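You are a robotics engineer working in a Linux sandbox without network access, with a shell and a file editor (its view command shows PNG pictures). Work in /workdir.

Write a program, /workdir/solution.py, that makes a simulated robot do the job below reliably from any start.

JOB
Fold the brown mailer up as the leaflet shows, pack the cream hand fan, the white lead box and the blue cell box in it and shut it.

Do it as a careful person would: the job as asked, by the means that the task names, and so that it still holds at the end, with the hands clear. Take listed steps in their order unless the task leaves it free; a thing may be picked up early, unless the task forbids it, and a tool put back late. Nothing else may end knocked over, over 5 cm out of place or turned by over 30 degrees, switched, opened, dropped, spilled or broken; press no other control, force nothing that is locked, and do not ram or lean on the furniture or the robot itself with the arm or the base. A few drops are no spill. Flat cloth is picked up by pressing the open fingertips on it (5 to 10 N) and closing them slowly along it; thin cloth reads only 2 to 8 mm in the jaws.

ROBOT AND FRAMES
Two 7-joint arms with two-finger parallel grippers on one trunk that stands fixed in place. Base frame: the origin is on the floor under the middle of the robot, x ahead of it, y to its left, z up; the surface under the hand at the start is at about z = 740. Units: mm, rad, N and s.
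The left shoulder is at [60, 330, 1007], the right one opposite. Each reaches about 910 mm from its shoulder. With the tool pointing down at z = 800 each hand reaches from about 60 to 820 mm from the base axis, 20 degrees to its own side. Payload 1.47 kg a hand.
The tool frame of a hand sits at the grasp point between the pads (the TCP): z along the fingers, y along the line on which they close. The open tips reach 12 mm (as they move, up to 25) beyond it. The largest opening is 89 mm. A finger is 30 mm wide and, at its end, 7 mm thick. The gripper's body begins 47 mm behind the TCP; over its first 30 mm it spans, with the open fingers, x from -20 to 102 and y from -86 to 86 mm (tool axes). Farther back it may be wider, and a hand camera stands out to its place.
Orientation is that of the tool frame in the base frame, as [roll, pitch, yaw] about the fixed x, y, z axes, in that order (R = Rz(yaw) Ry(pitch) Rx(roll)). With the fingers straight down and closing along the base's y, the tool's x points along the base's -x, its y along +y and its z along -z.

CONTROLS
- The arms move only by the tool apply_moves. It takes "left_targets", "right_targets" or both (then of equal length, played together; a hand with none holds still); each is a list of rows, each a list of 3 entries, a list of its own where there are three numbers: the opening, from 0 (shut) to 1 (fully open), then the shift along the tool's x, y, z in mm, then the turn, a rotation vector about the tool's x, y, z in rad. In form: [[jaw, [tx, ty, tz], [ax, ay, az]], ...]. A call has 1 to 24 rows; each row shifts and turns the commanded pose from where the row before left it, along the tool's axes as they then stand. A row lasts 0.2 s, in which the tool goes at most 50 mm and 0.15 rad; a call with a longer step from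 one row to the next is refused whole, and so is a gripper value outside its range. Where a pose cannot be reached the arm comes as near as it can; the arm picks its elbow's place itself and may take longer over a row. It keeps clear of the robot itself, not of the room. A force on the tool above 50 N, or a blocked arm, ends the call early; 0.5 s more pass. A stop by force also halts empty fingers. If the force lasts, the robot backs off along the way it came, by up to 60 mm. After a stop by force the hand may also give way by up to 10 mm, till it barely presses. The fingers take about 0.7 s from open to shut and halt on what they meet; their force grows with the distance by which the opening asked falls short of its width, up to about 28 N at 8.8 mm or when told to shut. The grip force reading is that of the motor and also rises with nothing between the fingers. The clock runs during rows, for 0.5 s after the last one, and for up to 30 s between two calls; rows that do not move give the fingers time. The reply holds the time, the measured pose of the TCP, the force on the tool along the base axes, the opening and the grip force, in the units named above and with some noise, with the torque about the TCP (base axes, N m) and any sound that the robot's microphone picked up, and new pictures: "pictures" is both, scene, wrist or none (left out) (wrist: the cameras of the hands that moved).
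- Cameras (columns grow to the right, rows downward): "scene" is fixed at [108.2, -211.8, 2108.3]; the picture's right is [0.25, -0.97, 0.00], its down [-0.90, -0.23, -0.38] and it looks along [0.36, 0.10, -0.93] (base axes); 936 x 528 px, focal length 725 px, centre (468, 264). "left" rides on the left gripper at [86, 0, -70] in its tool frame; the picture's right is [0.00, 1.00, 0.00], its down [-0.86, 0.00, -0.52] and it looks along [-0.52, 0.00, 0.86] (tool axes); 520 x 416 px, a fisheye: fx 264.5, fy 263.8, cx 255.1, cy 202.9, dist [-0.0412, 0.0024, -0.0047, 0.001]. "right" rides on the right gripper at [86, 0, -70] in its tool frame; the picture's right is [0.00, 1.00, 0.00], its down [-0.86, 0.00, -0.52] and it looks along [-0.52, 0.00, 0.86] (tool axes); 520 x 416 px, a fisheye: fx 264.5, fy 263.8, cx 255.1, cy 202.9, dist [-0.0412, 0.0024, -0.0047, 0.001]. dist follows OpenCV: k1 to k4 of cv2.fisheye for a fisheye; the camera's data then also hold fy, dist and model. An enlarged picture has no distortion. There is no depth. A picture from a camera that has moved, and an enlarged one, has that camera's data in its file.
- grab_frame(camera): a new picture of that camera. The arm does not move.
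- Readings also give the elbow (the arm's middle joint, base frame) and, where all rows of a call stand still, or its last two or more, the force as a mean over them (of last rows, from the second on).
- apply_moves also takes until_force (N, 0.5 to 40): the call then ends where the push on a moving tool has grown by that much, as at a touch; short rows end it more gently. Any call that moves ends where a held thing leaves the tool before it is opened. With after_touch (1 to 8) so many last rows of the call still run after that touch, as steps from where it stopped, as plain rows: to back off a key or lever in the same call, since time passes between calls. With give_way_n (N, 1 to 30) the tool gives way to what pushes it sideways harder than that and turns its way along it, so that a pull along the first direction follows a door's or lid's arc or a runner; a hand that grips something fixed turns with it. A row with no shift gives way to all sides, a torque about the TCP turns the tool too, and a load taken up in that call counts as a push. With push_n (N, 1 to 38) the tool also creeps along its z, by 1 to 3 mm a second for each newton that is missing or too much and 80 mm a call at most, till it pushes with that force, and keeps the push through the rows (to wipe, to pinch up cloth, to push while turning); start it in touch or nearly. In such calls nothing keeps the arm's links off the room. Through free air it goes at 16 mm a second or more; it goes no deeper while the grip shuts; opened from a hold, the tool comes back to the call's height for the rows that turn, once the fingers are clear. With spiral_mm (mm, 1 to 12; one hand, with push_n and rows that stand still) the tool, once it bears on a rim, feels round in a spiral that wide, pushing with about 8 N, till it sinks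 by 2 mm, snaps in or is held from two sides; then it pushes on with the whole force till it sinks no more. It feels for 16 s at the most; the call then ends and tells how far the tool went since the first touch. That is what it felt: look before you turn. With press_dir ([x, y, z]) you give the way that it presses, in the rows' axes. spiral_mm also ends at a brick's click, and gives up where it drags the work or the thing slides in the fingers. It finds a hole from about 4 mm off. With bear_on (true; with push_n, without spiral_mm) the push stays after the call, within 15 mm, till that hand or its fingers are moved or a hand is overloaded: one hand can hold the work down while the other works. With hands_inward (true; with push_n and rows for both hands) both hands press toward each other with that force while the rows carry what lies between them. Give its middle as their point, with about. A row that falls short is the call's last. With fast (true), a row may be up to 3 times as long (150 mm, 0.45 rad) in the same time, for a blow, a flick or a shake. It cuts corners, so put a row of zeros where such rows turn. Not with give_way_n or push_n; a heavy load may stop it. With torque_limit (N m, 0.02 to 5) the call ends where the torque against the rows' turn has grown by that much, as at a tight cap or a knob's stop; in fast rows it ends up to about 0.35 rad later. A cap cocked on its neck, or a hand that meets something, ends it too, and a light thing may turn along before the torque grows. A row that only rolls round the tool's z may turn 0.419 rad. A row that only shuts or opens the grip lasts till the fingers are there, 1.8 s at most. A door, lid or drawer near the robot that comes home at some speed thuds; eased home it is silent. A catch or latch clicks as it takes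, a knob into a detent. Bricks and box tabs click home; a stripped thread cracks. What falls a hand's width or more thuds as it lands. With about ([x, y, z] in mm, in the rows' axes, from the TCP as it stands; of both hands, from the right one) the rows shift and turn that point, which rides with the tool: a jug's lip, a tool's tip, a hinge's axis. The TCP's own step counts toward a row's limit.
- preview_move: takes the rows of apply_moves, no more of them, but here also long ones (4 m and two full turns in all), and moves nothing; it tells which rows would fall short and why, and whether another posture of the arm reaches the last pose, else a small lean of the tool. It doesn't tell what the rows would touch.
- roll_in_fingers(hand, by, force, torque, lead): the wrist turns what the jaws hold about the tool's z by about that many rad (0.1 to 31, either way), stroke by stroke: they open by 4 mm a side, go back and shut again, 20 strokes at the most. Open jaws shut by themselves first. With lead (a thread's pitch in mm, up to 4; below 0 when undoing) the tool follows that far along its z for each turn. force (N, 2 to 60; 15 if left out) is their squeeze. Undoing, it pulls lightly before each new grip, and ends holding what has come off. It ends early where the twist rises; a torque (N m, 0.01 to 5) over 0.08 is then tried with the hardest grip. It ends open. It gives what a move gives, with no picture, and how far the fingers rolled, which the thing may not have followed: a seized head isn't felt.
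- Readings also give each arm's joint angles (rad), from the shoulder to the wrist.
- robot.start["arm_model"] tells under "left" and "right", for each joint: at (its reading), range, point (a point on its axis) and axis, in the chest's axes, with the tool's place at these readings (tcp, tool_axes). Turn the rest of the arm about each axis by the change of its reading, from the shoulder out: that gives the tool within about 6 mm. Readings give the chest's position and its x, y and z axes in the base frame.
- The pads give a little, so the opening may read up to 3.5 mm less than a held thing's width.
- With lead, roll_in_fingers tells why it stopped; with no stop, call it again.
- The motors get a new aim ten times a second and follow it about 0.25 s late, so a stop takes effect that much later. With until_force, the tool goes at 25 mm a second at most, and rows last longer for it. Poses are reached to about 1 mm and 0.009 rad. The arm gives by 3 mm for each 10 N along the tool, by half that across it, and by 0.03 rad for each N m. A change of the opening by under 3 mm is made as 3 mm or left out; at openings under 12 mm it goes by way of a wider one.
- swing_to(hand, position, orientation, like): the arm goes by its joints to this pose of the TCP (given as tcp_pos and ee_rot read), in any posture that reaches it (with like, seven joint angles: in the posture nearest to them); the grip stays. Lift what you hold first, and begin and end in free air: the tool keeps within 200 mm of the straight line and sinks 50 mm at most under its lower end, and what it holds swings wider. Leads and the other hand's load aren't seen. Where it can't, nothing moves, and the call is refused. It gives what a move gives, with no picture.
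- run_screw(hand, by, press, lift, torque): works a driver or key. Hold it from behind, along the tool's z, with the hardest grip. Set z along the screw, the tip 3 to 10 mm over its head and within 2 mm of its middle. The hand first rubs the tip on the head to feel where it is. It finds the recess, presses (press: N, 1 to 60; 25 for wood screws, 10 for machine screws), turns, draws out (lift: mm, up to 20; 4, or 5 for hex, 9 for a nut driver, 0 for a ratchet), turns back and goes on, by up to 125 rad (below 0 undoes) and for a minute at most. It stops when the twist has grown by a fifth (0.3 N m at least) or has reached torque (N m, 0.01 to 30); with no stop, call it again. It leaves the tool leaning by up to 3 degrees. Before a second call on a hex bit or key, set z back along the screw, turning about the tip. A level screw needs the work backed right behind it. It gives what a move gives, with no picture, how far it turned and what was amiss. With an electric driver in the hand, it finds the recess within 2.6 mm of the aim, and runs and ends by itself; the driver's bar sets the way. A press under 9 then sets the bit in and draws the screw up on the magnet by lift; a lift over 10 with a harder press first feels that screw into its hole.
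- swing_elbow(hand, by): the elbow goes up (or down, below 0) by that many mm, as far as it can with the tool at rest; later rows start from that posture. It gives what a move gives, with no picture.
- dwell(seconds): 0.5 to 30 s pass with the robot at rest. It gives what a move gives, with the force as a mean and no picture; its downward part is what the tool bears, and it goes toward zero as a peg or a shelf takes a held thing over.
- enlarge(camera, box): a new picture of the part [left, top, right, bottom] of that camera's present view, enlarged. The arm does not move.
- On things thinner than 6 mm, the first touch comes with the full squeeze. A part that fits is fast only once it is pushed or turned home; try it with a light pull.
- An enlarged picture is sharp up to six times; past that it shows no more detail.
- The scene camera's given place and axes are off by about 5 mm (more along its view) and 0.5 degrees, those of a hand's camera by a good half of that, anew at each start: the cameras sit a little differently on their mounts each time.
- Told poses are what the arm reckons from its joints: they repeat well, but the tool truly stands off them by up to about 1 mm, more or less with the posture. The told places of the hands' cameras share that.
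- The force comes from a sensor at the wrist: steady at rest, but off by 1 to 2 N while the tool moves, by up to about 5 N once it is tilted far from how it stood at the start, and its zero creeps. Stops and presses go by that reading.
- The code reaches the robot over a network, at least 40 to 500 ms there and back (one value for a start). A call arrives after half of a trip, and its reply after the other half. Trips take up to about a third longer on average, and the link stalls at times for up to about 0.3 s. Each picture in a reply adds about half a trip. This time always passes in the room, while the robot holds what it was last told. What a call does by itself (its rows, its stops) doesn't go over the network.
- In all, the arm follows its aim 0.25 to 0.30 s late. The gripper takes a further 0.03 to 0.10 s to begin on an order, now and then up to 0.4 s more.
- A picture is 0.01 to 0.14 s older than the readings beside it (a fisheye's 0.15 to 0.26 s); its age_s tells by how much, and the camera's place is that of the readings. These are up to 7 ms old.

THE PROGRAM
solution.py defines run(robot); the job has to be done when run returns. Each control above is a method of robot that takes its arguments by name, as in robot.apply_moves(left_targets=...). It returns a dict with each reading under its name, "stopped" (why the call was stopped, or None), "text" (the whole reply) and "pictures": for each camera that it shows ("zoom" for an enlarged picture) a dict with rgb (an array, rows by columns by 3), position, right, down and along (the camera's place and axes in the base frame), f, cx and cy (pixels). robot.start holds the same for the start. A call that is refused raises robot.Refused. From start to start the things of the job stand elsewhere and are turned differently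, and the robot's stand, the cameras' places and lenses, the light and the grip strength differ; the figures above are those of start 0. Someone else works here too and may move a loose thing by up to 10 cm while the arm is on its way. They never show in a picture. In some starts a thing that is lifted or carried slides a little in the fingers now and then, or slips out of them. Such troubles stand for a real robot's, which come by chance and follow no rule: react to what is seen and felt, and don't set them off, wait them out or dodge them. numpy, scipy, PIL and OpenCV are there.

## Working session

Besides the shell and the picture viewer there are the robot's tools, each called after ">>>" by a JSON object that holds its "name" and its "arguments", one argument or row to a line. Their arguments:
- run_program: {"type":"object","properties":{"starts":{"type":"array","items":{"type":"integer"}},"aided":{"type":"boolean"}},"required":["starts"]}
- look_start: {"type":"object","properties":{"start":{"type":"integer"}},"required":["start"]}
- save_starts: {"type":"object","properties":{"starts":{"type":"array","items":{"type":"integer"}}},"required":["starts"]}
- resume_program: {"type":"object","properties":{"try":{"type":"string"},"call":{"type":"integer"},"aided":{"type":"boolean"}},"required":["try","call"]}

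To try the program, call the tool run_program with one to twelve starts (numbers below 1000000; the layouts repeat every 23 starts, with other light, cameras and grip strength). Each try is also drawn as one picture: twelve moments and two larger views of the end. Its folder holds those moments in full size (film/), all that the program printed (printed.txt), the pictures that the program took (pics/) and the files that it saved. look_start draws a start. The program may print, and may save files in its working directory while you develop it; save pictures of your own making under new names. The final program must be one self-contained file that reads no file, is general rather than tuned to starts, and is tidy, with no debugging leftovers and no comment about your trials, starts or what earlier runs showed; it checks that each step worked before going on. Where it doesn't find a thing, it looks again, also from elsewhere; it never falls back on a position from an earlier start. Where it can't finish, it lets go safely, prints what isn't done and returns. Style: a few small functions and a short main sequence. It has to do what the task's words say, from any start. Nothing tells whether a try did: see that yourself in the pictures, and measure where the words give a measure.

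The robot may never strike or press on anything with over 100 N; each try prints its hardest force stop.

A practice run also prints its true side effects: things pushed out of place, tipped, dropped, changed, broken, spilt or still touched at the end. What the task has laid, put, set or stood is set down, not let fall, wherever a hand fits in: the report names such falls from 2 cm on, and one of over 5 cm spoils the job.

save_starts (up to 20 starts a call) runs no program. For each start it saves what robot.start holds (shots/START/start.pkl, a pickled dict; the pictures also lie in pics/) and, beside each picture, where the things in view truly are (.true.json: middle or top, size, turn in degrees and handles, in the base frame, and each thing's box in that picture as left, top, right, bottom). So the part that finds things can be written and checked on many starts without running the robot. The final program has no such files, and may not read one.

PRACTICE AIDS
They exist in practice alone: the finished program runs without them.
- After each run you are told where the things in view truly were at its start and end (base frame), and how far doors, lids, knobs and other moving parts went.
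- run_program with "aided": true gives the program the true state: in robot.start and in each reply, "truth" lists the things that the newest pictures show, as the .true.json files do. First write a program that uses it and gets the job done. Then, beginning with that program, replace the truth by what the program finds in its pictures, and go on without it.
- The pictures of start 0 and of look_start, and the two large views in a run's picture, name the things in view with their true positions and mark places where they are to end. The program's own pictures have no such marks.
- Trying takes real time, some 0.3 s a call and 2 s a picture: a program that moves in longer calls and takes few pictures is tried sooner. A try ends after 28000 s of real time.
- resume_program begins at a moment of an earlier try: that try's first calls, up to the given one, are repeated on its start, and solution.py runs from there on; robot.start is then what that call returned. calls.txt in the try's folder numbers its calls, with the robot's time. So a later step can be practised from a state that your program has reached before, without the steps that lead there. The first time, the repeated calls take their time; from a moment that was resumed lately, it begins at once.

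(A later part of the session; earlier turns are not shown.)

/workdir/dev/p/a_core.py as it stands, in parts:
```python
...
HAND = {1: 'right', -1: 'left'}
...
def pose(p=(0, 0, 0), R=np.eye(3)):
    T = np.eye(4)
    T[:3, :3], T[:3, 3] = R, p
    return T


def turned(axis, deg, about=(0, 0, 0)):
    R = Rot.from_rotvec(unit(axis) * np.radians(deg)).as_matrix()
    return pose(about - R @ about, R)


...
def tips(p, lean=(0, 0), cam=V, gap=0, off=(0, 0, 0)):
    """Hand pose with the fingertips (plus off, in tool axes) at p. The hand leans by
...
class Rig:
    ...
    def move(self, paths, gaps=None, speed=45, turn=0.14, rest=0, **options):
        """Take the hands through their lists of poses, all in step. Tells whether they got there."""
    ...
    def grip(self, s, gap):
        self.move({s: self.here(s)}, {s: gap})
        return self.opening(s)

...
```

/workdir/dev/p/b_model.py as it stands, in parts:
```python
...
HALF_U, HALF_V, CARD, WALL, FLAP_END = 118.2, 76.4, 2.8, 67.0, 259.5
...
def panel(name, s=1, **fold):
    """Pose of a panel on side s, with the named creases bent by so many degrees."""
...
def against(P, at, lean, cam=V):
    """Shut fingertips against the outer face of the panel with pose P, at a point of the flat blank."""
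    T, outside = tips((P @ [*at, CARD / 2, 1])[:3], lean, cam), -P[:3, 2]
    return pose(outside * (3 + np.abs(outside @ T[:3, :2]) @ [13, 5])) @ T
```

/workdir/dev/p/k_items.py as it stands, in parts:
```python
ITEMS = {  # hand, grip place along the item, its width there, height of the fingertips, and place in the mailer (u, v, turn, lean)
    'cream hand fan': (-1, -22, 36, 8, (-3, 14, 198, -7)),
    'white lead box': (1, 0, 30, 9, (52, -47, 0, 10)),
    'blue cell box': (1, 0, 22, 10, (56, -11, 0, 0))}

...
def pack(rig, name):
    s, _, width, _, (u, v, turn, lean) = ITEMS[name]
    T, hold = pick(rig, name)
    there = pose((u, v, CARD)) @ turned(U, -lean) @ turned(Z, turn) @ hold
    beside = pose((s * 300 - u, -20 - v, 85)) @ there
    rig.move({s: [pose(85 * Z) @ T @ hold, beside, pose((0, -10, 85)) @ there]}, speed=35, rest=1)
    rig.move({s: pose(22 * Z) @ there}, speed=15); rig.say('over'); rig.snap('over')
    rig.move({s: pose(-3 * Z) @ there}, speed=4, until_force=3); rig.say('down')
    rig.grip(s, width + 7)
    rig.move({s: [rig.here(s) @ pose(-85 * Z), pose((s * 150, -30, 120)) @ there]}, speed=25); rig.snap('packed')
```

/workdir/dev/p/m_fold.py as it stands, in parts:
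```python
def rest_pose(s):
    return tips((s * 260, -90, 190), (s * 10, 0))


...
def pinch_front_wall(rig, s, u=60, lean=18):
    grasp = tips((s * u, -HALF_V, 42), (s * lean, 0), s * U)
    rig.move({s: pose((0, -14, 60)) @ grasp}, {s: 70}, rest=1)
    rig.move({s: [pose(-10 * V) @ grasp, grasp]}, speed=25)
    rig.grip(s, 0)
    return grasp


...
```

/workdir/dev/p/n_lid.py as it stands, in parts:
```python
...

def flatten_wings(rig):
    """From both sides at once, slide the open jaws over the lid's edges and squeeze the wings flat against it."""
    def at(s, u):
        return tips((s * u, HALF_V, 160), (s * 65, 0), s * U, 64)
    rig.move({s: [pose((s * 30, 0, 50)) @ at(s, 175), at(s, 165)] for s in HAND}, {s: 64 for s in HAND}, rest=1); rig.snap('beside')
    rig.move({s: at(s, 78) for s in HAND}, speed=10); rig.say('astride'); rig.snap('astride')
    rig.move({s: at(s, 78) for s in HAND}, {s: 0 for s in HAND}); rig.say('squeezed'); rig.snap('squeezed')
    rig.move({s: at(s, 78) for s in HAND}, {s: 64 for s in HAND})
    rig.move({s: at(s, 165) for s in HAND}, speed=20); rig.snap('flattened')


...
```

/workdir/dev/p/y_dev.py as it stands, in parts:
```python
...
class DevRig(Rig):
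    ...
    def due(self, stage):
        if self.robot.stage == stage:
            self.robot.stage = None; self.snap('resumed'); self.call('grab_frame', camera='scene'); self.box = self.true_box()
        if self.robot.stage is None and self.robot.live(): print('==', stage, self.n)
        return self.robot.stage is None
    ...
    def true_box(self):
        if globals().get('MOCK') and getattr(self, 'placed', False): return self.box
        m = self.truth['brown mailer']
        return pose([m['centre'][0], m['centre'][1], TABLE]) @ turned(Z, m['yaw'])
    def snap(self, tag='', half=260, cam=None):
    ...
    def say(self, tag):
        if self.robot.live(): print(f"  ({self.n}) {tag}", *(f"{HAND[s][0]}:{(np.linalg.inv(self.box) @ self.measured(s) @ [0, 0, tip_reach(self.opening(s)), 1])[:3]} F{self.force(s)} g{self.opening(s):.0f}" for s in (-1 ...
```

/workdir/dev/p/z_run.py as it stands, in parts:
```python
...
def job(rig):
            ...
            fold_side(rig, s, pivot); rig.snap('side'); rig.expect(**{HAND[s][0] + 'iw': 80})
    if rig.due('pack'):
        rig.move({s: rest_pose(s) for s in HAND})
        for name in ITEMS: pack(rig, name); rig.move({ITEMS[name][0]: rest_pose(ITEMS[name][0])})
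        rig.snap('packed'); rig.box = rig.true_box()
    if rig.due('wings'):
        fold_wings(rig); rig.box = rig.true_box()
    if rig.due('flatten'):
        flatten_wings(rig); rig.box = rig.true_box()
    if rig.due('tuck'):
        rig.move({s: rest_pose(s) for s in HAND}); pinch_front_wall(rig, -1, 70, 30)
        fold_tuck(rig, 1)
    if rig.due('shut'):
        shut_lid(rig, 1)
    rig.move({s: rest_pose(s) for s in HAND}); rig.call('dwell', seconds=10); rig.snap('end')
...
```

```bash
cd /workdir; python3 - <<'E'
p='dev/p/k_items.py'; s=open(p).read()
s=s.replace("""(-1, -22, 36, 8, (-3, 14, 198, -7))""","(-1, -18, 36, 8, (-10, 6, 210, -9))").replace("(1, 0, 30, 9, (52, -47, 0, 10))","(1, 0, 30, 11, (56, -47, 0, -15))").replace("(1, 0, 22, 10, (56, -11, 0, 0))","(1, 8, 22, 11, (57, -4, 17, 0))")
s=s.replace("@ turned(U, -lean) @ turned(Z, turn) @ hold","@ turned(Z, turn) @ turned(U, lean) @ hold")
s=s.replace("pose((0, -10, 85)) @ there]","pose(85 * Z) @ there]")
s=s.replace("rig.move({s: pose(22 * Z) @ there}, speed=15)","rig.move({s: pose(22 * Z) @ there}, speed=15, until_force=5)")
s=s.replace("width + 7)","width + 6)")
open(p,'w').write(s)
p='dev/p/n_lid.py'; s=open(p).read()
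a=s.index("def flatten_wings")
s=s[:a]+'''def over_wing(s, u):
    return tips((s * u, HALF_V, 160), (s * 65, 0), s * U, 64)


def flatten_wings(rig):
    """From both sides at once, slide the open jaws over the lid's edges and squeeze the wings flat against it."""
    rig.move({s: [pose((s * 30, 0, 50)) @ over_wing(s, 175), over_wing(s, 165)] for s in HAND}, {s: 64 for s in HAND}, rest=1)
    rig.move({s: over_wing(s, 78) for s in HAND}, speed=10)
    rig.move({s: over_wing(s, 78) for s in HAND}, {s: 0 for s in HAND}); rig.say('squeezed'); rig.snap('squeezed')


def fold_tuck(rig, s):
    """While the other hand still holds the lid, sweep the tuck flap forward; then squeeze it flat against the lid."""
    def sweep(deg):
        return against(panel('tuck', back=90, tuck=deg), (s * 20, 337), (s * 25, np.interp(deg, [0, 60], [10, 0])), s * U)
    def astride(z):
        return tips((s * 10, HALF_V, z), (s * 25, 0), s * U, 64)
    def leave(h):
        rig.grip(h, 64)
        rig.move({h: over_wing(h, 165)}, speed=20)
    leave(s)
    rig.move({s: [pose((s * 160, 30, 10)) @ sweep(0), pose(30 * V) @ sweep(0)]}, {s: 0}, rest=1); rig.snap('behind')
    rig.move({s: [sweep(deg) for deg in (*range(0, 121, 15), 100)]}, speed=12); rig.say('swept'); rig.snap('swept')
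    leave(-s); rig.snap('left')
    rig.move({s: [sweep(80), sweep(55), astride(280)]}, speed=20)
    rig.grip(s, 64); rig.snap('above')
    rig.move({s: astride(188)}, speed=10); rig.say('astride'); rig.snap('astride')
    rig.grip(s, 0); rig.say('squeezed'); rig.snap('squeezed')
    rig.grip(s, 64)
    rig.move({s: astride(255)}, speed=20); rig.snap('tucked')


def shut_lid(rig, s):
    """Hand s lowers the lid; the other first keeps the mailer from sliding, then steers the tuck flap in."""
    def lid(deg, v=207):
        return against(panel('lid', back=90, lid=deg + 4), (-s * 40, v), (s * 25, np.interp(deg, [0, 50], [25, 8])))
    def tuck(lid, deg):
        return against(panel('tuck', back=90, lid=lid, tuck=deg), (-s * 62, 338), (-s * 58, -12))
    stop = against(panel('front', front=90), (-s * 62, -122), (-s * 58, -12))
    rig.move({-s: [pose((-s * 140, -30, 70)) @ stop, pose((-s * 30, -25, 0)) @ stop], s: [pose((s * 60, 40, 130)) @ lid(0), pose((0, 35, 30)) @ lid(0)]}, {s: 0, -s: 0})
    rig.move({-s: stop}, speed=15); rig.snap('behind')
    for degs in ((-10, 0, 10, 20, 30), (40, 50, 58)):
        rig.move({s: [lid(deg) for deg in degs]}, speed=10); rig.say(str(degs)); rig.snap(str(degs), half=170)
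    rig.move({-s: [pose((0, -25, 5)) @ stop, pose(-8 * V) @ tuck(58, 82)]}, speed=25); rig.snap('before', half=170)
    rig.move({-s: [tuck(58, deg) for deg in range(82, 113, 10)]}, speed=6); rig.say('flap'); rig.snap('flap', half=170)
    for degs in ((62, 66), (70,), (74,)):
        rig.move({s: [lid(deg) for deg in degs], -s: [tuck(min(deg, 68), 112) for deg in degs]}, speed=5); rig.say(str(degs)); rig.snap(str(degs), half=170)
    rig.snap('', cam=HAND[-s])
    rig.move({-s: [pose((0, -30, 10)) @ tuck(68, 112), pose((-s * 120, -30, 70)) @ tuck(68, 112)]}, speed=25); rig.snap('in')
    rig.move({s: [lid(80, 225), lid(86, 245)]}, speed=8); rig.say('86'); rig.snap('86')
    rig.move({s: pose(-15 * Z) @ lid(86, 245)}, speed=3, until_force=8); rig.say('pressed'); rig.snap('pressed')
    rig.move({s: pose(60 * Z) @ lid(86, 245)}); rig.snap('shut')

'''
open(p,'w').write(s)
p='dev/p/z_run.py'; s=open(p).read()
s=s.replace("""        flatten_wings(rig); rig.box = rig.true_box()
    if rig.due('tuck'):
        rig.move({s: rest_pose(s) for s in HAND}); pinch_front_wall(rig, -1, 70, 30)
        fold_tuck(rig, 1)
""","""        flatten_wings(rig)
        fold_tuck(rig, 1); rig.box = rig.true_box()
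""")
open(p,'w').write(s)
E
dev/rp 040 165 pack; python3 dev/mock.py 5;  dev/lidsim 'flatten_wings(rig); fold_tuck(rig,1); shut_lid(rig,1)' 'bw!=90 llw=60 rlw=60'
```

```text
REPLAY = ('040_start5', 165, "pack")
5 [514.0, 52.0] -69.0 369s 265 calls {}
   flatten_wings:367 r.pad>rlw:2.5 l.pad>llw:2.5 l.fing>llw:0.6 r.fing>rlw:0.6 r.fing>lid:0.5 l.fing>lid:0.5
[squeezed] bw=90 llw=178 rlw=178
   leave:377 l.pad>llw:2.5 l.fing>llw:0.8 l.fing>lid:0.8
   leave:378 l.pad>llw:2.5 l.fing>llw:0.8 l.fing>lid:0.8
   fold_tuck:380 l.pad>llw:2.5 l.fing>llw:0.8 l.fing>lid:0.8
[behind] bw=90 llw=178 rlw=95
   fold_tuck:381 l.pad>llw:2.5 l.fing>llw:0.8 l.fing>lid:0.8
[swept] bw=90 tuck=104 llw=178 rlw=95
   leave:377 l.fing>lid:-1.0 l.fing>llw:-1.0
[left] bw=90 tuck=98 llw=96 rlw=95
[above] bw=90 tuck=61 llw=95 rlw=95
   fold_tuck:385 r.pad>tuck:4.0 r.fing>tuck:3.9 r.pad>lid:3.1 r.fing>lid:1.6
[astride] bw=89 lid=13 tuck=109 llw=95 rlw=95
   fold_tuck:386 r.fing>tuck:4.9 r.pad>tuck:4.6 r.pad>lid:2.0 r.fing>lid:1.0
[squeezed] bw=89 lid=2 tuck=178 llw=95 rlw=95
   fold_tuck:387 r.fing>lid:-1.0 r.fing>tuck:-1.0
[tucked] bw=90 lid=3 tuck=95 llw=95 rlw=95
[behind] bw=90 lid=3 tuck=95 llw=95 rlw=95
[(-10, 0, 10, 20, 30)] bw=90 lid=33 tuck=95 llw=95 rlw=95
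[(40, 50, 58)] bw=90 lid=60 tuck=95 llw=95 rlw=95
[before] bw=90 lid=60 tuck=95 llw=95 rlw=95
[flap] bw=90 lid=60 tuck=113 llw=95 rlw=95
   shut_lid:405 l.inner>tuck:-1.0
[(62, 66)] bw=90 lid=68 tuck=114 llw=95 rlw=95
   shut_lid:405 l.inner>tuck:0.6 l.inner>lid:0.5 l.link>lid:-0.3 l.link>tuck:-0.3
[(70,)] bw=89 lid=72 tuck=114 llw=95 rlw=95
   shut_lid:405 l.fing>lid:-0.5 l.fing>tuck:-0.5 l.inner>tuck:-0.6 l.inner>lid:-0.8
[(74,)] bw=88 lid=77 tuck=123 llw=95 rlw=95
[] bw=88 lid=77 tuck=123 llw=95 rlw=95
[in] bw=90 lid=76 tuck=96 llw=95 rlw=95
[86] bw=90 lid=89 tuck=95 llw=95 rlw=95
[pressed] bw=90 lid=99 tuck=123 llw=118 rlw=118
[shut] bw=90 lid=60 tuck=95 llw=95 rlw=95
[end] bw=90 lid=60 tuck=95 llw=95 rlw=95
start 5 s=-1 63s {'shut_lid:398 r straight': 2}
```

>>> {"name": "resume_program", "arguments": {
  "try": "040_start5",
  "call": 165,
  "aided": true
}}

```text
start 5: the program ran to its end; ended at 436 s after 113 calls; force stops 0; side effects: none; picture: runs/044_start5/film.png
truly, at the start (base frame, mm): brown mailer middle [514.0, 52.0, 741.0], turned -69.0 degrees; cream hand fan middle [646.0, 377.0, 761.0], turned -78.0 degrees; brown mailer inside top [518.0, 54.0, 743.0], turned -69.0 degrees; white lead box middle [451.0, -251.0, 750.0], turned 117.0 degrees; blue cell box middle [658.0, -346.0, 751.0], turned -169.0 degrees; brown mailer left wall top middle [445.0, 229.0, 741.0], turned to 0.0 degrees (shut 90.0, open 0.0); brown mailer left outer wall middle [458.0, 194.0, 741.0], turned to 0.0 degrees (shut 90.0, open 0.0); brown mailer left inner wall middle [432.0, 263.0, 741.0], turned to 0.0 degrees (shut 90.0, open 0.0); brown mailer left front ear middle [358.0, 152.0, 741.0], turned to -0.0 degrees (shut 90.0,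 open 0.0); brown mailer right front ear middle [467.0, -127.0, 741.0], turned to -0.0 degrees (shut 90.0, open 0.0); brown mailer left back ear middle [561.0, 232.0, 741.0], turned to 0.0 degrees (shut 90.0, open 0.0); brown mailer right wall top middle [583.0, -125.0, 741.0], turned to 0.0 degrees (shut 90.0, open 0.0); brown mailer right inner wall middle [596.0, -159.0, 741.0], turned to 0.0 degrees (shut 90.0, open 0.0); brown mailer right outer wall middle [569.0, -90.0, 741.0], turned to 0.0 degrees (shut 90.0, open 0.0); brown mailer front wall middle [411.0, 12.0, 741.0], turned to 0.0 degrees (shut 90.0, open 0.0); brown mailer back wall middle [617.0, 92.0, 741.0], turned to -0.0 degrees (shut 90.0, open 0.0)
truly, at the end (base frame, mm): brown mailer middle [441.0, 3.0, 741.0], turned -88.0 degrees; cream hand fan middle [444.0, 12.0, 764.0], turned 35.0 degrees; white lead box middle [390.0, -57.0, 753.0], turned 92.0 degrees; brown mailer left lid wing middle [436.0, 105.0, 836.0], turned to 101.2 degrees (shut 90.0, open 0.0); brown mailer right lid wing middle [442.0, -102.0, 836.0], turned to 94.5 degrees (shut 90.0, open 0.0); brown mailer left wall top middle [438.0, 118.0, 810.0], turned to 86.4 degrees (shut 90.0, open 0.0); brown mailer right wall top middle [444.0, -112.0, 810.0], turned to 86.4 degrees (shut 90.0, open 0.0); brown mailer left outer wall middle [437.0, 122.0, 776.0], turned to 89.6 degrees (shut 90.0, open 0.0); brown mailer left inner wall middle [438.0, 115.0, 776.0], turned to 93.0 degrees (shut 90.0, open 0.0); brown mailer right outer wall middle [444.0, -115.0, 776.0], turned to 89.6 degrees (shut 90.0, open 0.0); brown mailer right inner wall middle [444.0, -108.0, 776.0], turned to 92.9 degrees (shut 90.0, open 0.0);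 brown mailer tuck flap middle [366.0, 1.0, 902.0], turned to 33.9 degrees (shut 90.0, open 0.0); brown mailer lid middle [456.0, 4.0, 855.0], turned to 51.4 degrees (shut 90.0, open 0.0); brown mailer front wall middle [365.0, 1.0, 775.0], turned to 90.7 degrees (shut 90.0, open 0.0); brown mailer back wall middle [516.0, 5.0, 776.0], turned to 91.1 degrees (shut 90.0, open 0.0)
truly, parts that move: brown mailer left wall top turns from 90 (shut) to 0 (open) degrees: 0 at the start, 0 to 86.8 on the way, 86.4 at the end; brown mailer left outer wall turns from 90 (shut) to 0 (open) degrees: 0 at the start, 0 to 89.6 on the way, 89.6 at the end; brown mailer left inner wall turns from 90 (shut) to 0 (open) degrees: 0 at the start, 0 to 93 on the way, 93 at the end; brown mailer left front ear turns from 90 (shut) to 0 (open) degrees: -0 at the start, -0 to 89.7 on the way, 89.7 at the end; brown mailer right front ear turns from 90 (shut) to 0 (open) degrees: -0 at the start, -0 to 89.7 on the way, 89.7 at the end; brown mailer left back ear turns from 90 (shut) to 0 (open) degrees: 0 at the start, 0 to 89.7 on the way, 89.7 at the end; brown mailer right wall top turns from 90 (shut) to 0 (open) degrees: 0 at the start, 0 to 86.8 on the way, 86.4 at the end; brown mailer right inner wall turns from 90 (shut) to 0 (open) degrees: 0 at the start, 0 to 92.9 on the way, 92.9 at the end
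1,0) -3deg t0 bw=91 lbe=90 lfe=90 liw=93 llw=103 low=90 lwt=86 l=2 rlw=95 rwt=86 tf=63
== shut 249
[252] behind t=401 d=(0,0,0) 0deg t0 bw=91 fw=90 lbe=90 lfe=90 liw=93 llw=103 low=90 lwt=86 l=2 rlw=95 tf=63
  (253) (-10, 0, 10, 20, 30) l:[-61.8 -95.2  45.8] F[ 0.2 -4.3  0.8] g0 r:[-38.6  54.2 130.1] F[-0.5  3.9  1.8] g0
[254] (-10, 0, 10, 20, 30) t=404 d=(0,-3,2) 0deg t1 bw=91 fw=91 lbe=90 lfe=90 liw=93 llw=103 low=90 lwt=86 l=27 rlw=95 tf=63
  (255) (40, 50, 58) l:[-61.8 -94.6  45.8] F[ 0.5 -3.8  0.7] g0 r:[-39.1  27.7 109.6] F[0.1 2.7 3.3] g0
[256] (40, 50, 58) t=406 d=(0,-3,0) 0deg t0 bw=91 fw=91 lbe=90 lfe=90 liw=93 llw=103 low=90 lwt=86 l=55 rlw=95 tf=60
[258] before t=408 d=(0,-4,0) 0deg t0 bw=91 fw=91 lbe=90 lfe=90 liw=93 llw=103 low=90 lwt=86 l=49 rlw=95 tf=40
  (259) flap l:[-62.5 -81.6 106.1] F[ -6.5 -12.4  -3.7] g0 r:[-38.7  37.7 122.3] F[ 2.5 12.6 21.1] g0
[260] flap t=410 d=(0,-4,0) 0deg t0 bw=91 fw=91 lbe=90 lfe=90 liw=93 llw=103 low=90 lwt=86 l=42 rlw=95 tf=79
  (261) (62, 66) l:[-62.6 -85.   84.1] F[ -5.4 -11.9  -6.6] g0 r:[-38.8  32.  116.5] F[ 6.2  9.2 27.6] g0
[262] (62, 66) t=412 d=(0,-4,0) 0deg t0 bw=91 fw=91 lbe=90 lfe=90 liw=93 llw=103 low=90 lwt=86 l=48 rlw=95 tf=86
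  (263) (70,) l:[-62.7 -85.7  77.3] F[ -5.3 -11.5  -8.8] g0 r:[-39.1  30.5 114.6] F[ 7.7  9.6 32.5] g0
[264] (70,) t=414 d=(0,-4,0) 0deg t0 bw=91 fw=91 lbe=90 lfe=90 liw=93 llw=103 low=90 lwt=86 l=50 rlw=95 tf=88
  (265) (74,) l:[-62.7 -86.7  76.6] F[ -6.  -13.4 -10.9] g0 r:[-39.3  30.2 113.8] F[ 8.6 10.7 38.4] g0
[266] (74,) t=415 d=(0,-4,0) 0deg t0 bw=91 fw=91 lbe=90 lfe=90 liw=93 llw=103 low=90 lwt=86 l=50 rlw=95 tf=87
[267]  t=415 d=(0,-4,0) 0deg t0 bw=91 fw=91 lbe=90 lfe=90 liw=93 llw=103 low=90 lwt=86 l=50 rlw=95 tf=87
[269] in t=417 d=(-1,-6,0) 0deg t0 bw=91 fw=91 lbe=90 lfe=90 liw=93 llw=103 low=90 lwt=86 l=73 rlw=94 tf=33
  (270) 86 l:[-182.7 -109.4  150.4] F[ 0.6 -1.1  0.6] g0 r:[-39.5 -22.9  77.6] F[-1.   1.6  3.8] g0
[271] 86 t=419 d=(-1,-26,0) 4deg t0 bw=91 fw=91 lbe=90 lfe=90 liw=93 llw=102 low=90 lwt=86 l=85 rlw=94 tf=34
  (272) pressed l:[-182.7 -109.4  150.4] F[ 0.9 -1.   0.7] g0 r:[-39.6 -23.   75.1] F[0.  0.  3.8] g0
[273] pressed t=421 d=(-1,-26,0) 4deg t0 bw=91 fw=91 lbe=90 lfe=90 liw=93 llw=101 low=90 lwt=86 l=87 rlw=94 tf=34
[275] shut t=423 d=(-1,-26,0) 4deg t0 bw=91 fw=91 lbe=90 lfe=90 liw=93 llw=101 low=90 lwt=86 l=52 rlw=94 tf=34
[278] end t=436 d=(-1,-26,0) 4deg t0 lbe=90 lfe=90 liw=93 llw=101 low=90 lwt=86 rfe=90 riw=93 rlw=94 row=90 rwt=86
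```

```bash
cd /workdir && ls dev dev/p && wc -l dev/p/*.py && cat dev/p/a_core.py dev/p/b_model.py
```

```text
dev:
blank.png
blankview.py
e1.py
e2.py
e3.py
e4.py
e5.py
e6.py
e7.py
e8.py
g1.png
g2.png
gripview.py
handview.py
jv.py
kin_test.py
layout.py
leaf.png
lib0.py
lidsim
m_fold_keep.py
minisim.py
mk
mk.sh
mock.py
msim.py
old
orthos.png
orthos.py
p
pr
rp
scenes0.png
scenes1.png
scenes2.png
scenes3.png
scenes_rest.png
sheet.png
sheet.py
tape.py

dev/p:
a_core.py
b_model.py
k_items.py
m_fold.py
n_lid.py
y_dev.py
z_run.py
  133 dev/p/a_core.py
   32 dev/p/b_model.py
   43 dev/p/k_items.py
  133 dev/p/m_fold.py
   70 dev/p/n_lid.py
   67 dev/p/y_dev.py
   51 dev/p/z_run.py
  529 total
import numpy as np, cv2
from scipy.spatial.transform import Rotation as Rot

TABLE = 740.0
HAND = {1: 'right', -1: 'left'}
U, V, Z = np.eye(3)


def unit(v):
    return np.asarray(v, float) / np.linalg.norm(v)


def cos(deg):
    return np.cos(np.radians(deg))


def sin(deg):
    return np.sin(np.radians(deg))


def pose(p=(0, 0, 0), R=np.eye(3)):
    T = np.eye(4)
    T[:3, :3], T[:3, 3] = R, p
    return T


def turned(axis, deg, about=(0, 0, 0)):
    R = Rot.from_rotvec(unit(axis) * np.radians(deg)).as_matrix()
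    return pose(about - R @ about, R)


def step_between(A, B):
    """Shift and turn that take pose A to pose B, in A's axes."""
    D = np.linalg.inv(A) @ B
    return D[:3, 3], Rot.from_matrix(D[:3, :3]).as_rotvec()


def tip_reach(gap):
    """How far the fingertips stand beyond the TCP at this opening."""
    return np.sqrt(55 ** 2 - (gap / 2 - 8.9) ** 2) - 29.8


def tips(p, lean=(0, 0), cam=V, gap=0, off=(0, 0, 0)):
    """Hand pose with the fingertips (plus off, in tool axes) at p. The hand leans by
    lean degrees toward +u and +v, and its camera stands out toward cam."""
    z = -unit([*np.tan(np.radians(lean)), 1])
    x = unit(cam - z * (cam @ z))
    R = np.column_stack([x, np.cross(z, x), z])
    return pose(p - R @ (np.array(off) + [0, 0, tip_reach(gap)]), R)


class Stuck(Exception):
    pass


class Rig:
    """Both arms, moved by poses given in the frame `box`."""

    def __init__(self, robot):
        self.robot, self.reading, self.box = robot, robot.start, pose((0, 0, TABLE))
        self.aim = {s: self.measured(s) for s in HAND}
        self.gap = {s: self.opening(s) for s in HAND}

    def call(self, name, **args):
        reply = getattr(self.robot, name)(**args)
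        if 'left_tcp_pos' in reply:
            self.reading = reply
        return reply

    def measured(self, s):
        r, h = self.reading, HAND[s]
        return pose(r[h + '_tcp_pos'], Rot.from_euler('xyz', r[h + '_ee_rot']).as_matrix())

    def here(self, s):
        return np.linalg.inv(self.box) @ self.aim[s]

    def opening(self, s):
        return self.reading[HAND[s] + '_finger_gap']

    def force(self, s):
        return self.box[:3, :3].T @ self.reading[HAND[s] + '_contact_force']

    def move(self, paths, gaps=None, speed=45, turn=0.14, rest=0, **options):
        """Take the hands through their lists of poses, all in step. Tells whether they got there."""
        paths = {s: [self.box @ T for T in (p if isinstance(p, list) else [p])] for s, p in paths.items()}
        self.gap.update(gaps or {})
        ways = {s: [self.aim[s]] for s in paths}
        for i in range(max(map(len, paths.values()))):
            steps = {s: step_between(ways[s][-1], p[min(i, len(p) - 1)]) for s, p in paths.items()}
            n = int(max(max(np.linalg.norm(d) / speed, np.linalg.norm(w) / turn) for d, w in steps.values()) + 0.999) or 1
            for s, (d, w) in steps.items():
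                A = ways[s][-1]
                ways[s] += [A @ pose(d * k / n, Rot.from_rotvec(w * k / n).as_matrix()) for k in range(1, n + 1)]
        ways = {s: way + way[-1:] * rest for s, way in ways.items()}
        for first in range(0, len(ways[s]) - 1, 24):
            parts = {s: way[first:first + 25] for s, way in ways.items()}
            rows = {HAND[s] + '_targets': [[min(1.0, self.gap[s] / 88.8), *(x.tolist() for x in step_between(A, B))]
                                           for A, B in zip(part, part[1:])] for s, part in parts.items()}
            reply = self.call('apply_moves', **rows, **options)
            short = bool(reply['stopped']) or 'out of reach' in reply['text']
            for s, part in parts.items():
                self.aim[s] = self.measured(s) if short or 'push_n' in options else part[-1]
            if short:
                if 'until_force' not in options and self.robot.live(): print('SHORT', reply['time'], reply['stopped'] or [l for l in reply['text'].split('\n') if 'out of reach' in l])  # DEV
                return False
        return True

    def shift(self, s, d, **options):
        return self.move({s: pose(d) @ self.here(s)}, **options)

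    def grip(self, s, gap):
        self.move({s: self.here(s)}, {s: gap})
        return self.opening(s)

    def press(self, s, T, force=15, against=(0, 0, 0)):
        """Bring the tips down to T and keep bearing on what lies there, braced against a coming push."""
        self.move({s: pose(4 * Z) @ T}, speed=12)
        bear = dict(push_n=force, bear_on=True, press_dir=(-self.aim[s][2, :3]).tolist())
        self.move({s: self.here(s)}, rest=4, **bear)
        self.shift(s, (self.force(s) - against) * [0.45, 0.45, 0], rest=2, **bear)

    def lift(self, s, d):
        """Leave a contact; the arm's give is then gone from its reading."""
        self.shift(s, d)
        self.aim[s] = self.measured(s)

    def swing(self, s, T):
        T = self.box @ T
        aside = np.arctan2(T[1, 3] + 330 * s, T[0, 3] - 60)
        self.call('swing_to', hand=HAND[s], position=T[:3, 3].tolist(), like=[s * aside + 0.2, 0.1, -0.2, 2.1, 0, 1.0, s * aside * s],
                  orientation=Rot.from_matrix(T[:3, :3]).as_euler('xyz').tolist())
        self.aim[s] = self.measured(s)


# The mailer's frame: u to the right, v toward the lid, z up, from the middle of the floor's underside.
HALF_U, HALF_V, CARD, WALL, FLAP_END = 118.2, 76.4, 2.8, 67.0, 259.5
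PANELS = {  # parent, a point of the crease, and the outline of the flat blank's right half
    'floor': (None, None, [(0, -76.4), (118.2, -76.4), (118.2, 76.4), (0, 76.4)]),
    'front': ('floor', -HALF_V * V, [(0, -76.4), (115.1, -76.4), (115.1, -143.5), (11, -143.5), (0, -133)]),
    'back': ('floor', HALF_V * V, [(0, 76.4), (115.1, 76.4), (115.1, 144.9), (0, 144.9)]),
    'front_ear': ('front', 115.1 * U, [(115.1, -78), (186, -79), (186, -124), (162, -138), (115.1, -141)]),
    'back_ear': ('back', 115.1 * U, [(115.1, 78), (186, 79), (186, 124), (162, 138), (115.1, 141)]),
    'outer': ('floor', HALF_U * U, [(118.2, -76.4), (186.2, -76.4), (186.2, 76.4), (118.2, 76.4)]),
    'top': ('outer', 186.2 * U, [(186.2, -73), (193.1, -73), (193.1, 73), (186.2, 73)]),
    'inner': ('top', 193.1 * U, [(193.1, -73), (259.5, -70), (261, 0), (259.5, 70), (193.1, 73)]),
    'lid': ('back', 144.9 * V, [(0, 144.9), (107.5, 144.9), (107.5, 294), (0, 294)]),
    'wing': ('lid', 107.5 * U, [(107.5, 147), (122, 152), (138, 165), (153, 186), (165, 210), (165, 266), (107.5, 287)]),
    'tuck': ('lid', 294 * V, [(0, 294), (102, 294), (102, 334), (96, 349), (80, 356), (0, 356)])}
BACK = 87  # degrees at which the creased back wall stands


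def panel(name, s=1, **fold):
    """Pose of a panel on side s, with the named creases bent by so many degrees."""
    parent, crease, _ = PANELS[name]
    if parent is None:
        return np.eye(4)
    crease = crease * [s, 1, 1]
    return panel(parent, s, **fold) @ turned(np.cross(crease, Z), fold.get(name, 0), crease + CARD / 2 * Z)


def against(P, at, lean, cam=V):
    """Shut fingertips against the outer face of the panel with pose P, at a point of the flat blank."""
    T, outside = tips((P @ [*at, CARD / 2, 1])[:3], lean, cam), -P[:3, 2]
    return pose(outside * (3 + np.abs(outside @ T[:3, :2]) @ [13, 5])) @ T
```

```bash
cd /workdir && cat dev/p/k_items.py dev/p/m_fold.py
```

```text
ITEMS = {  # hand, grip place along the item, its width there, height of the fingertips, and place in the mailer (u, v, turn, lean)
    'cream hand fan': (-1, -18, 36, 8, (-10, 6, 210, -9)),
    'white lead box': (1, 0, 30, 11, (56, -47, 0, -15)),
    'blue cell box': (1, 8, 22, 11, (57, -4, 17, 0))}


def pick(rig, name):
    """Grip the item where it is seen to lie. Gives the hand's pose in the item's frame."""
    s, along, width, height, _ = ITEMS[name]
    hold = tips((along, 0, height), cam=U, gap=width)
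    for _ in range(4):
        T = np.linalg.inv(rig.box) @ find_item(rig, name)
        if s > 0 and T[:3, 0] @ (V + 0.6 * U) < 0:
            T = T @ turned(Z, 180)
        rig.move({s: pose(110 * Z) @ T @ hold}, {s: width + 30})
        rig.move({s: T @ hold}, speed=25)
        if np.linalg.norm((np.linalg.inv(rig.box) @ find_item(rig, name) - T)[:2, 3]) < 8:
            rig.grip(s, 0); rig.say('gripped')
            return T, hold
        rig.shift(s, 110 * Z)


def park(rig, name, u):
    s = ITEMS[name][0]
    T, hold = pick(rig, name)
    there = pose((u - T[0, 3]) * U) @ T @ hold
    rig.move({s: [pose(4 * Z) @ T @ hold, pose(4 * Z) @ there, there]}, speed=30)
    rig.grip(s, ITEMS[name][2] + 20)
    rig.shift(s, 110 * Z)


def pack(rig, name):
    s, _, width, _, (u, v, turn, lean) = ITEMS[name]
    T, hold = pick(rig, name)
    there = pose((u, v, CARD)) @ turned(Z, turn) @ turned(U, lean) @ hold
    beside = pose((s * 300 - u, -20 - v, 85)) @ there
    rig.move({s: [pose(85 * Z) @ T @ hold, beside, pose(85 * Z) @ there]}, speed=35, rest=1)
    rig.move({s: pose(22 * Z) @ there}, speed=15, until_force=5); rig.say('over'); rig.snap('over')
    rig.move({s: pose(-3 * Z) @ there}, speed=4, until_force=3); rig.say('down')
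    rig.grip(s, width + 6)
    rig.move({s: [rig.here(s) @ pose(-85 * Z), pose((s * 150, -30, 120)) @ there]}, speed=25); rig.snap('packed')


def rest_pose(s):
    return tips((s * 260, -90, 190), (s * 10, 0))


def fold_front_wall(rig, s):
    """Lift the wall's overhanging end from beyond the table's edge and crease it down over the floor."""
    def at(deg, out=0):
        along, outward = np.array([0, -cos(deg), sin(deg)]), np.array([0, -sin(deg), -cos(deg)])
        hinge = np.array([s * 98, -HALF_V, CARD / 2]) + outward * CARD / 2
        if deg < 68:
            inset = np.interp(deg, [0, 40], [3, 0]) - out
            return tips(hinge + along * (WALL - inset), (0, -22), off=(15.5, 0, -16))
        return tips(hinge + along * 55 + outward * 4, (0, -22), off=(11.5, 0, -4))
    holder = tips((-s * 20, 25, CARD), (-s * 18, 0))
    rig.move({s: pose(90 * Z) @ at(0, 16), -s: pose(30 * Z) @ holder}, {s: 0, -s: 0})
    rig.press(-s, holder, 18, 2 * V); rig.say('press')
    rig.move({s: at(0, 16)}, speed=25)
    rig.move({s: [at(deg) for deg in range(0, 41, 5)]}, speed=8); rig.say('40')
    rig.move({s: [at(deg) for deg in range(48, 153, 8)]}, speed=12, rest=2); rig.say('over'); rig.snap('over')
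    rig.move({s: [at(deg) for deg in range(132, 59, -20)] + [pose(60 * Z) @ at(60)]})
    rig.lift(-s, 110 * Z)


def pinch_front_wall(rig, s, u=60, lean=18):
    grasp = tips((s * u, -HALF_V, 42), (s * lean, 0), s * U)
    rig.move({s: pose((0, -14, 60)) @ grasp}, {s: 70}, rest=1)
    rig.move({s: [pose(-10 * V) @ grasp, grasp]}, speed=25)
    rig.grip(s, 0)
    return grasp


def behind_lid(s, deg, u, r, lean, cam=V):
    """Shut fingertips against the outside of the back wall or lid, which stand at deg."""
    back = np.interp(deg, [110, 165], [15, 6])
    return tips((s * u, HALF_V + r * cos(deg) + back * sin(deg), r * sin(deg) - back * cos(deg)), (s * lean[0], lean[1]), cam)


def under_wing(s, deg):
    return behind_lid(s, deg, np.interp(deg, [55, 90], [130, 95]), 155, (np.interp(deg, [35, 95], [68, 50]), np.interp(deg, [35, 95], [-20, 30])))


def slide_mailer(rig, s, spot):
    """Pinch the front wall and slide the mailer to spot; the hand keeps its hold."""
    grasp = pinch_front_wall(rig, s)
    rig.box = spot
    rig.move({s: [pose(Z) @ grasp, grasp]}, speed=25, turn=0.07)
    return grasp


def raise_lid(rig, s, grasp):
    """One hand rolls the blank up by the front wall so that the other gets under the lid's wing."""
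    under = under_wing(s, 32)
    rig.move({-s: turned(V, -s * 21, -s * FLAP_END * U) @ grasp, s: pose((s * 110, -90, 130)) @ under}, speed=30)
    rig.move({s: [pose((s * 90, 0, 60)) @ under, pose((s * 60, 0, 6)) @ under]})
    rig.move({s: under}, speed=20); rig.snap('under')
    rig.move({-s: grasp}, speed=15); rig.snap('lowered'); rig.say('')
    rig.grip(-s, 60)
    holder = tips((-s * 25, -5, CARD + 4), (-s * 20, -14), -s * U)
    rig.shift(-s, 80 * Z)
    rig.move({-s: [pose(120 * Z) @ holder, pose(50 * Z) @ holder]}, {-s: 0})
    rig.press(-s, holder); rig.say('held'); rig.snap('held')
    rig.move({s: [under_wing(s, deg) for deg in range(35, 96, 10)]}, speed=20, rest=1); rig.say('95'); rig.snap('95')
    rig.move({s: [under_wing(s, deg) for deg in range(85, 34, -10)]}, speed=30)
    rig.lift(-s, 110 * Z)


def hold_side_flap(rig, s):
    holder = tips((s * 166, -10, CARD + 7), (s * 36, 0), s * U + V)
    rig.move({s: [pose((s * 20, 0, 100)) @ holder, pose(20 * Z) @ holder]})
    rig.press(s, holder, 20, -3 * V)


def crease_back_wall(rig, s):
    hold_side_flap(rig, -s); rig.snap('moved')
    over = [behind_lid(s, 97, 30, 120, (38, 32)), behind_lid(s, 100, -30, 80, (30, 26))]
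    over += [behind_lid(s, deg, -40, 54, (22, np.interp(deg, [104, 140], [22, 0]))) for deg in range(106, 171, 8)]
    rig.move({s: [under_wing(s, deg) for deg in range(45, 96, 10)] + over[:3]}, speed=20); rig.say('106')
    rig.move({s: over[3:]}, speed=12, rest=2); rig.say('over'); rig.snap('over')
    for _ in range(3): rig.call('dwell', seconds=2); rig.say('dwell')
    rig.snap('dwelt')
    rig.move({s: over[-2:1:-2] + [behind_lid(s, 82, 0, 80, (25, 24)), behind_lid(s, 76, 230, 110, (28, 15))]}, speed=30); rig.snap('off')
    rig.lift(-s, (-s * 30, 0, 110))


def fold_ears(rig, s):
    """Walk the shut fingertips round each ear's hinge until it lies close to its wall.
    The other hand holds the floor down, and its body keeps the lid from tipping forward."""
    def back(deg):
        at = s * (115 + np.interp(deg, [-60, 0, 90], [52, 63, 50])), 114
        return against(panel('back_ear', s, back=BACK, back_ear=deg), at, (s * 34, np.interp(deg, [-60, 0, 120, 165], [4, -4, -14, -26])), s * U)
    def front(deg):
        return against(panel('front_ear', s, front=68, front_ear=deg), (s * 167, -105), (s * 15, 0), s * U)
    holder = tips((-s * 65, 14, CARD), cam=-s * U)
    rig.move({-s: [pose((-s * 150, -20, 120)) @ holder, pose((-s * 40, -50, 100)) @ holder, pose((0, -25, 40)) @ holder],
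              s: [pose((s * 100, -120, 60)) @ back(-75), pose((s * 80, 30, 40)) @ back(-75)]}, {s: 0, -s: 0}); rig.snap('before')
    rig.press(-s, holder, 18); rig.snap('held')
    rig.move({s: pose((0, 30, 40)) @ back(-75)}); rig.say('near')
    for ear, first, last in ((back, -75, 166), (front, -45, 160)):
        rig.move({s: pose(-ear(first)[2, 3] * Z + 105 * Z) @ ear(first)}, rest=1)
        rig.move({s: ear(first)}, speed=25); rig.say('down')
        rig.move({s: [ear(deg) for deg in [*range(first, last, 15), last]]}, speed=15, rest=1); rig.say('ear'); rig.snap('ear')
        rig.move({s: [ear(135), ear(105), ear(70), pose((s * 50, 0, 70)) @ ear(60)]})
    rig.lift(-s, (-s * 40, -50, 100)); rig.snap('lifted')


def fold_side(rig, s, pivot):
    """Raise the side flap, roll its inner wall over the ears and push its tabs along the floor into their slots."""
    def under(deg):
        spin = np.interp(deg, [50, 90], [0, 90])
        return against(panel('outer', s, outer=deg), (s * 228, -10), (s * np.interp(deg, [40, 90], [62, 25]), 0), cos(spin) * V + s * sin(spin) * U)
    def over(deg):
        P = panel('inner', s, outer=90, top=min(deg, 95), inner=max(deg - 95, 0))
        return against(P, (s * np.interp(deg, [0, 90, 120, 150], [228, 233, 236, 247]), -10), (s * np.interp(deg, [0, 60, 150], [25, 15, -12]), 0), s * U)
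    start = tips((s * 216, -10, 66), (s * 62, 0))
    rig.move({s: pose((s * 90, 0, 70)) @ start}, {s: 0})
    grasp = pinch_front_wall(rig, -s, 38, 25); rig.say('pinched')
    roll = turned(V, -s * np.degrees(np.arcsin(92 / (pivot + 228))), -s * pivot * U)
    rig.move({-s: roll @ grasp}, speed=30)
    rig.move({s: [pose((s * 60, 0, 5)) @ start, start]}, speed=25); rig.snap('under')
    rig.move({-s: grasp, s: under(42)}, speed=12)
    rig.move({-s: grasp}, rest=3, push_n=15, bear_on=True, press_dir=(-rig.aim[-s][2, :3]).tolist()); rig.say('bear'); rig.snap('bear')
    rig.move({s: [under(deg) for deg in range(50, 91, 10)]}, speed=15); rig.snap('up'); rig.say('')
    low = tips((s * 75, -10, 9), (-s * 14, 0), s * U)
    rig.move({s: [over(deg) for deg in range(15, 156, 10)] + [low]}, speed=12); rig.snap('rolled'); rig.say('')
    rig.move({s: low}, rest=20, push_n=27, press_dir=(low[:3, :3].T @ unit([s, 0, 0.15])).tolist()); rig.say('pushed'); rig.snap('pushed')
    rig.lift(s, -s * 40 * U)
    seat = tips((s * 114, -10, 72), cam=s * U)
    rig.move({s: [pose((-s * 30, 0, 15)) @ seat, pose(10 * Z) @ seat]}, speed=25); rig.snap('let go')
    rig.move({s: pose(-12 * Z) @ seat}, speed=3, until_force=15); rig.say('seated'); rig.snap('seated')
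    rig.move({s: pose((s * 60, 0, 70)) @ seat})
    rig.grip(-s, 50); rig.lift(-s, 90 * Z)
```

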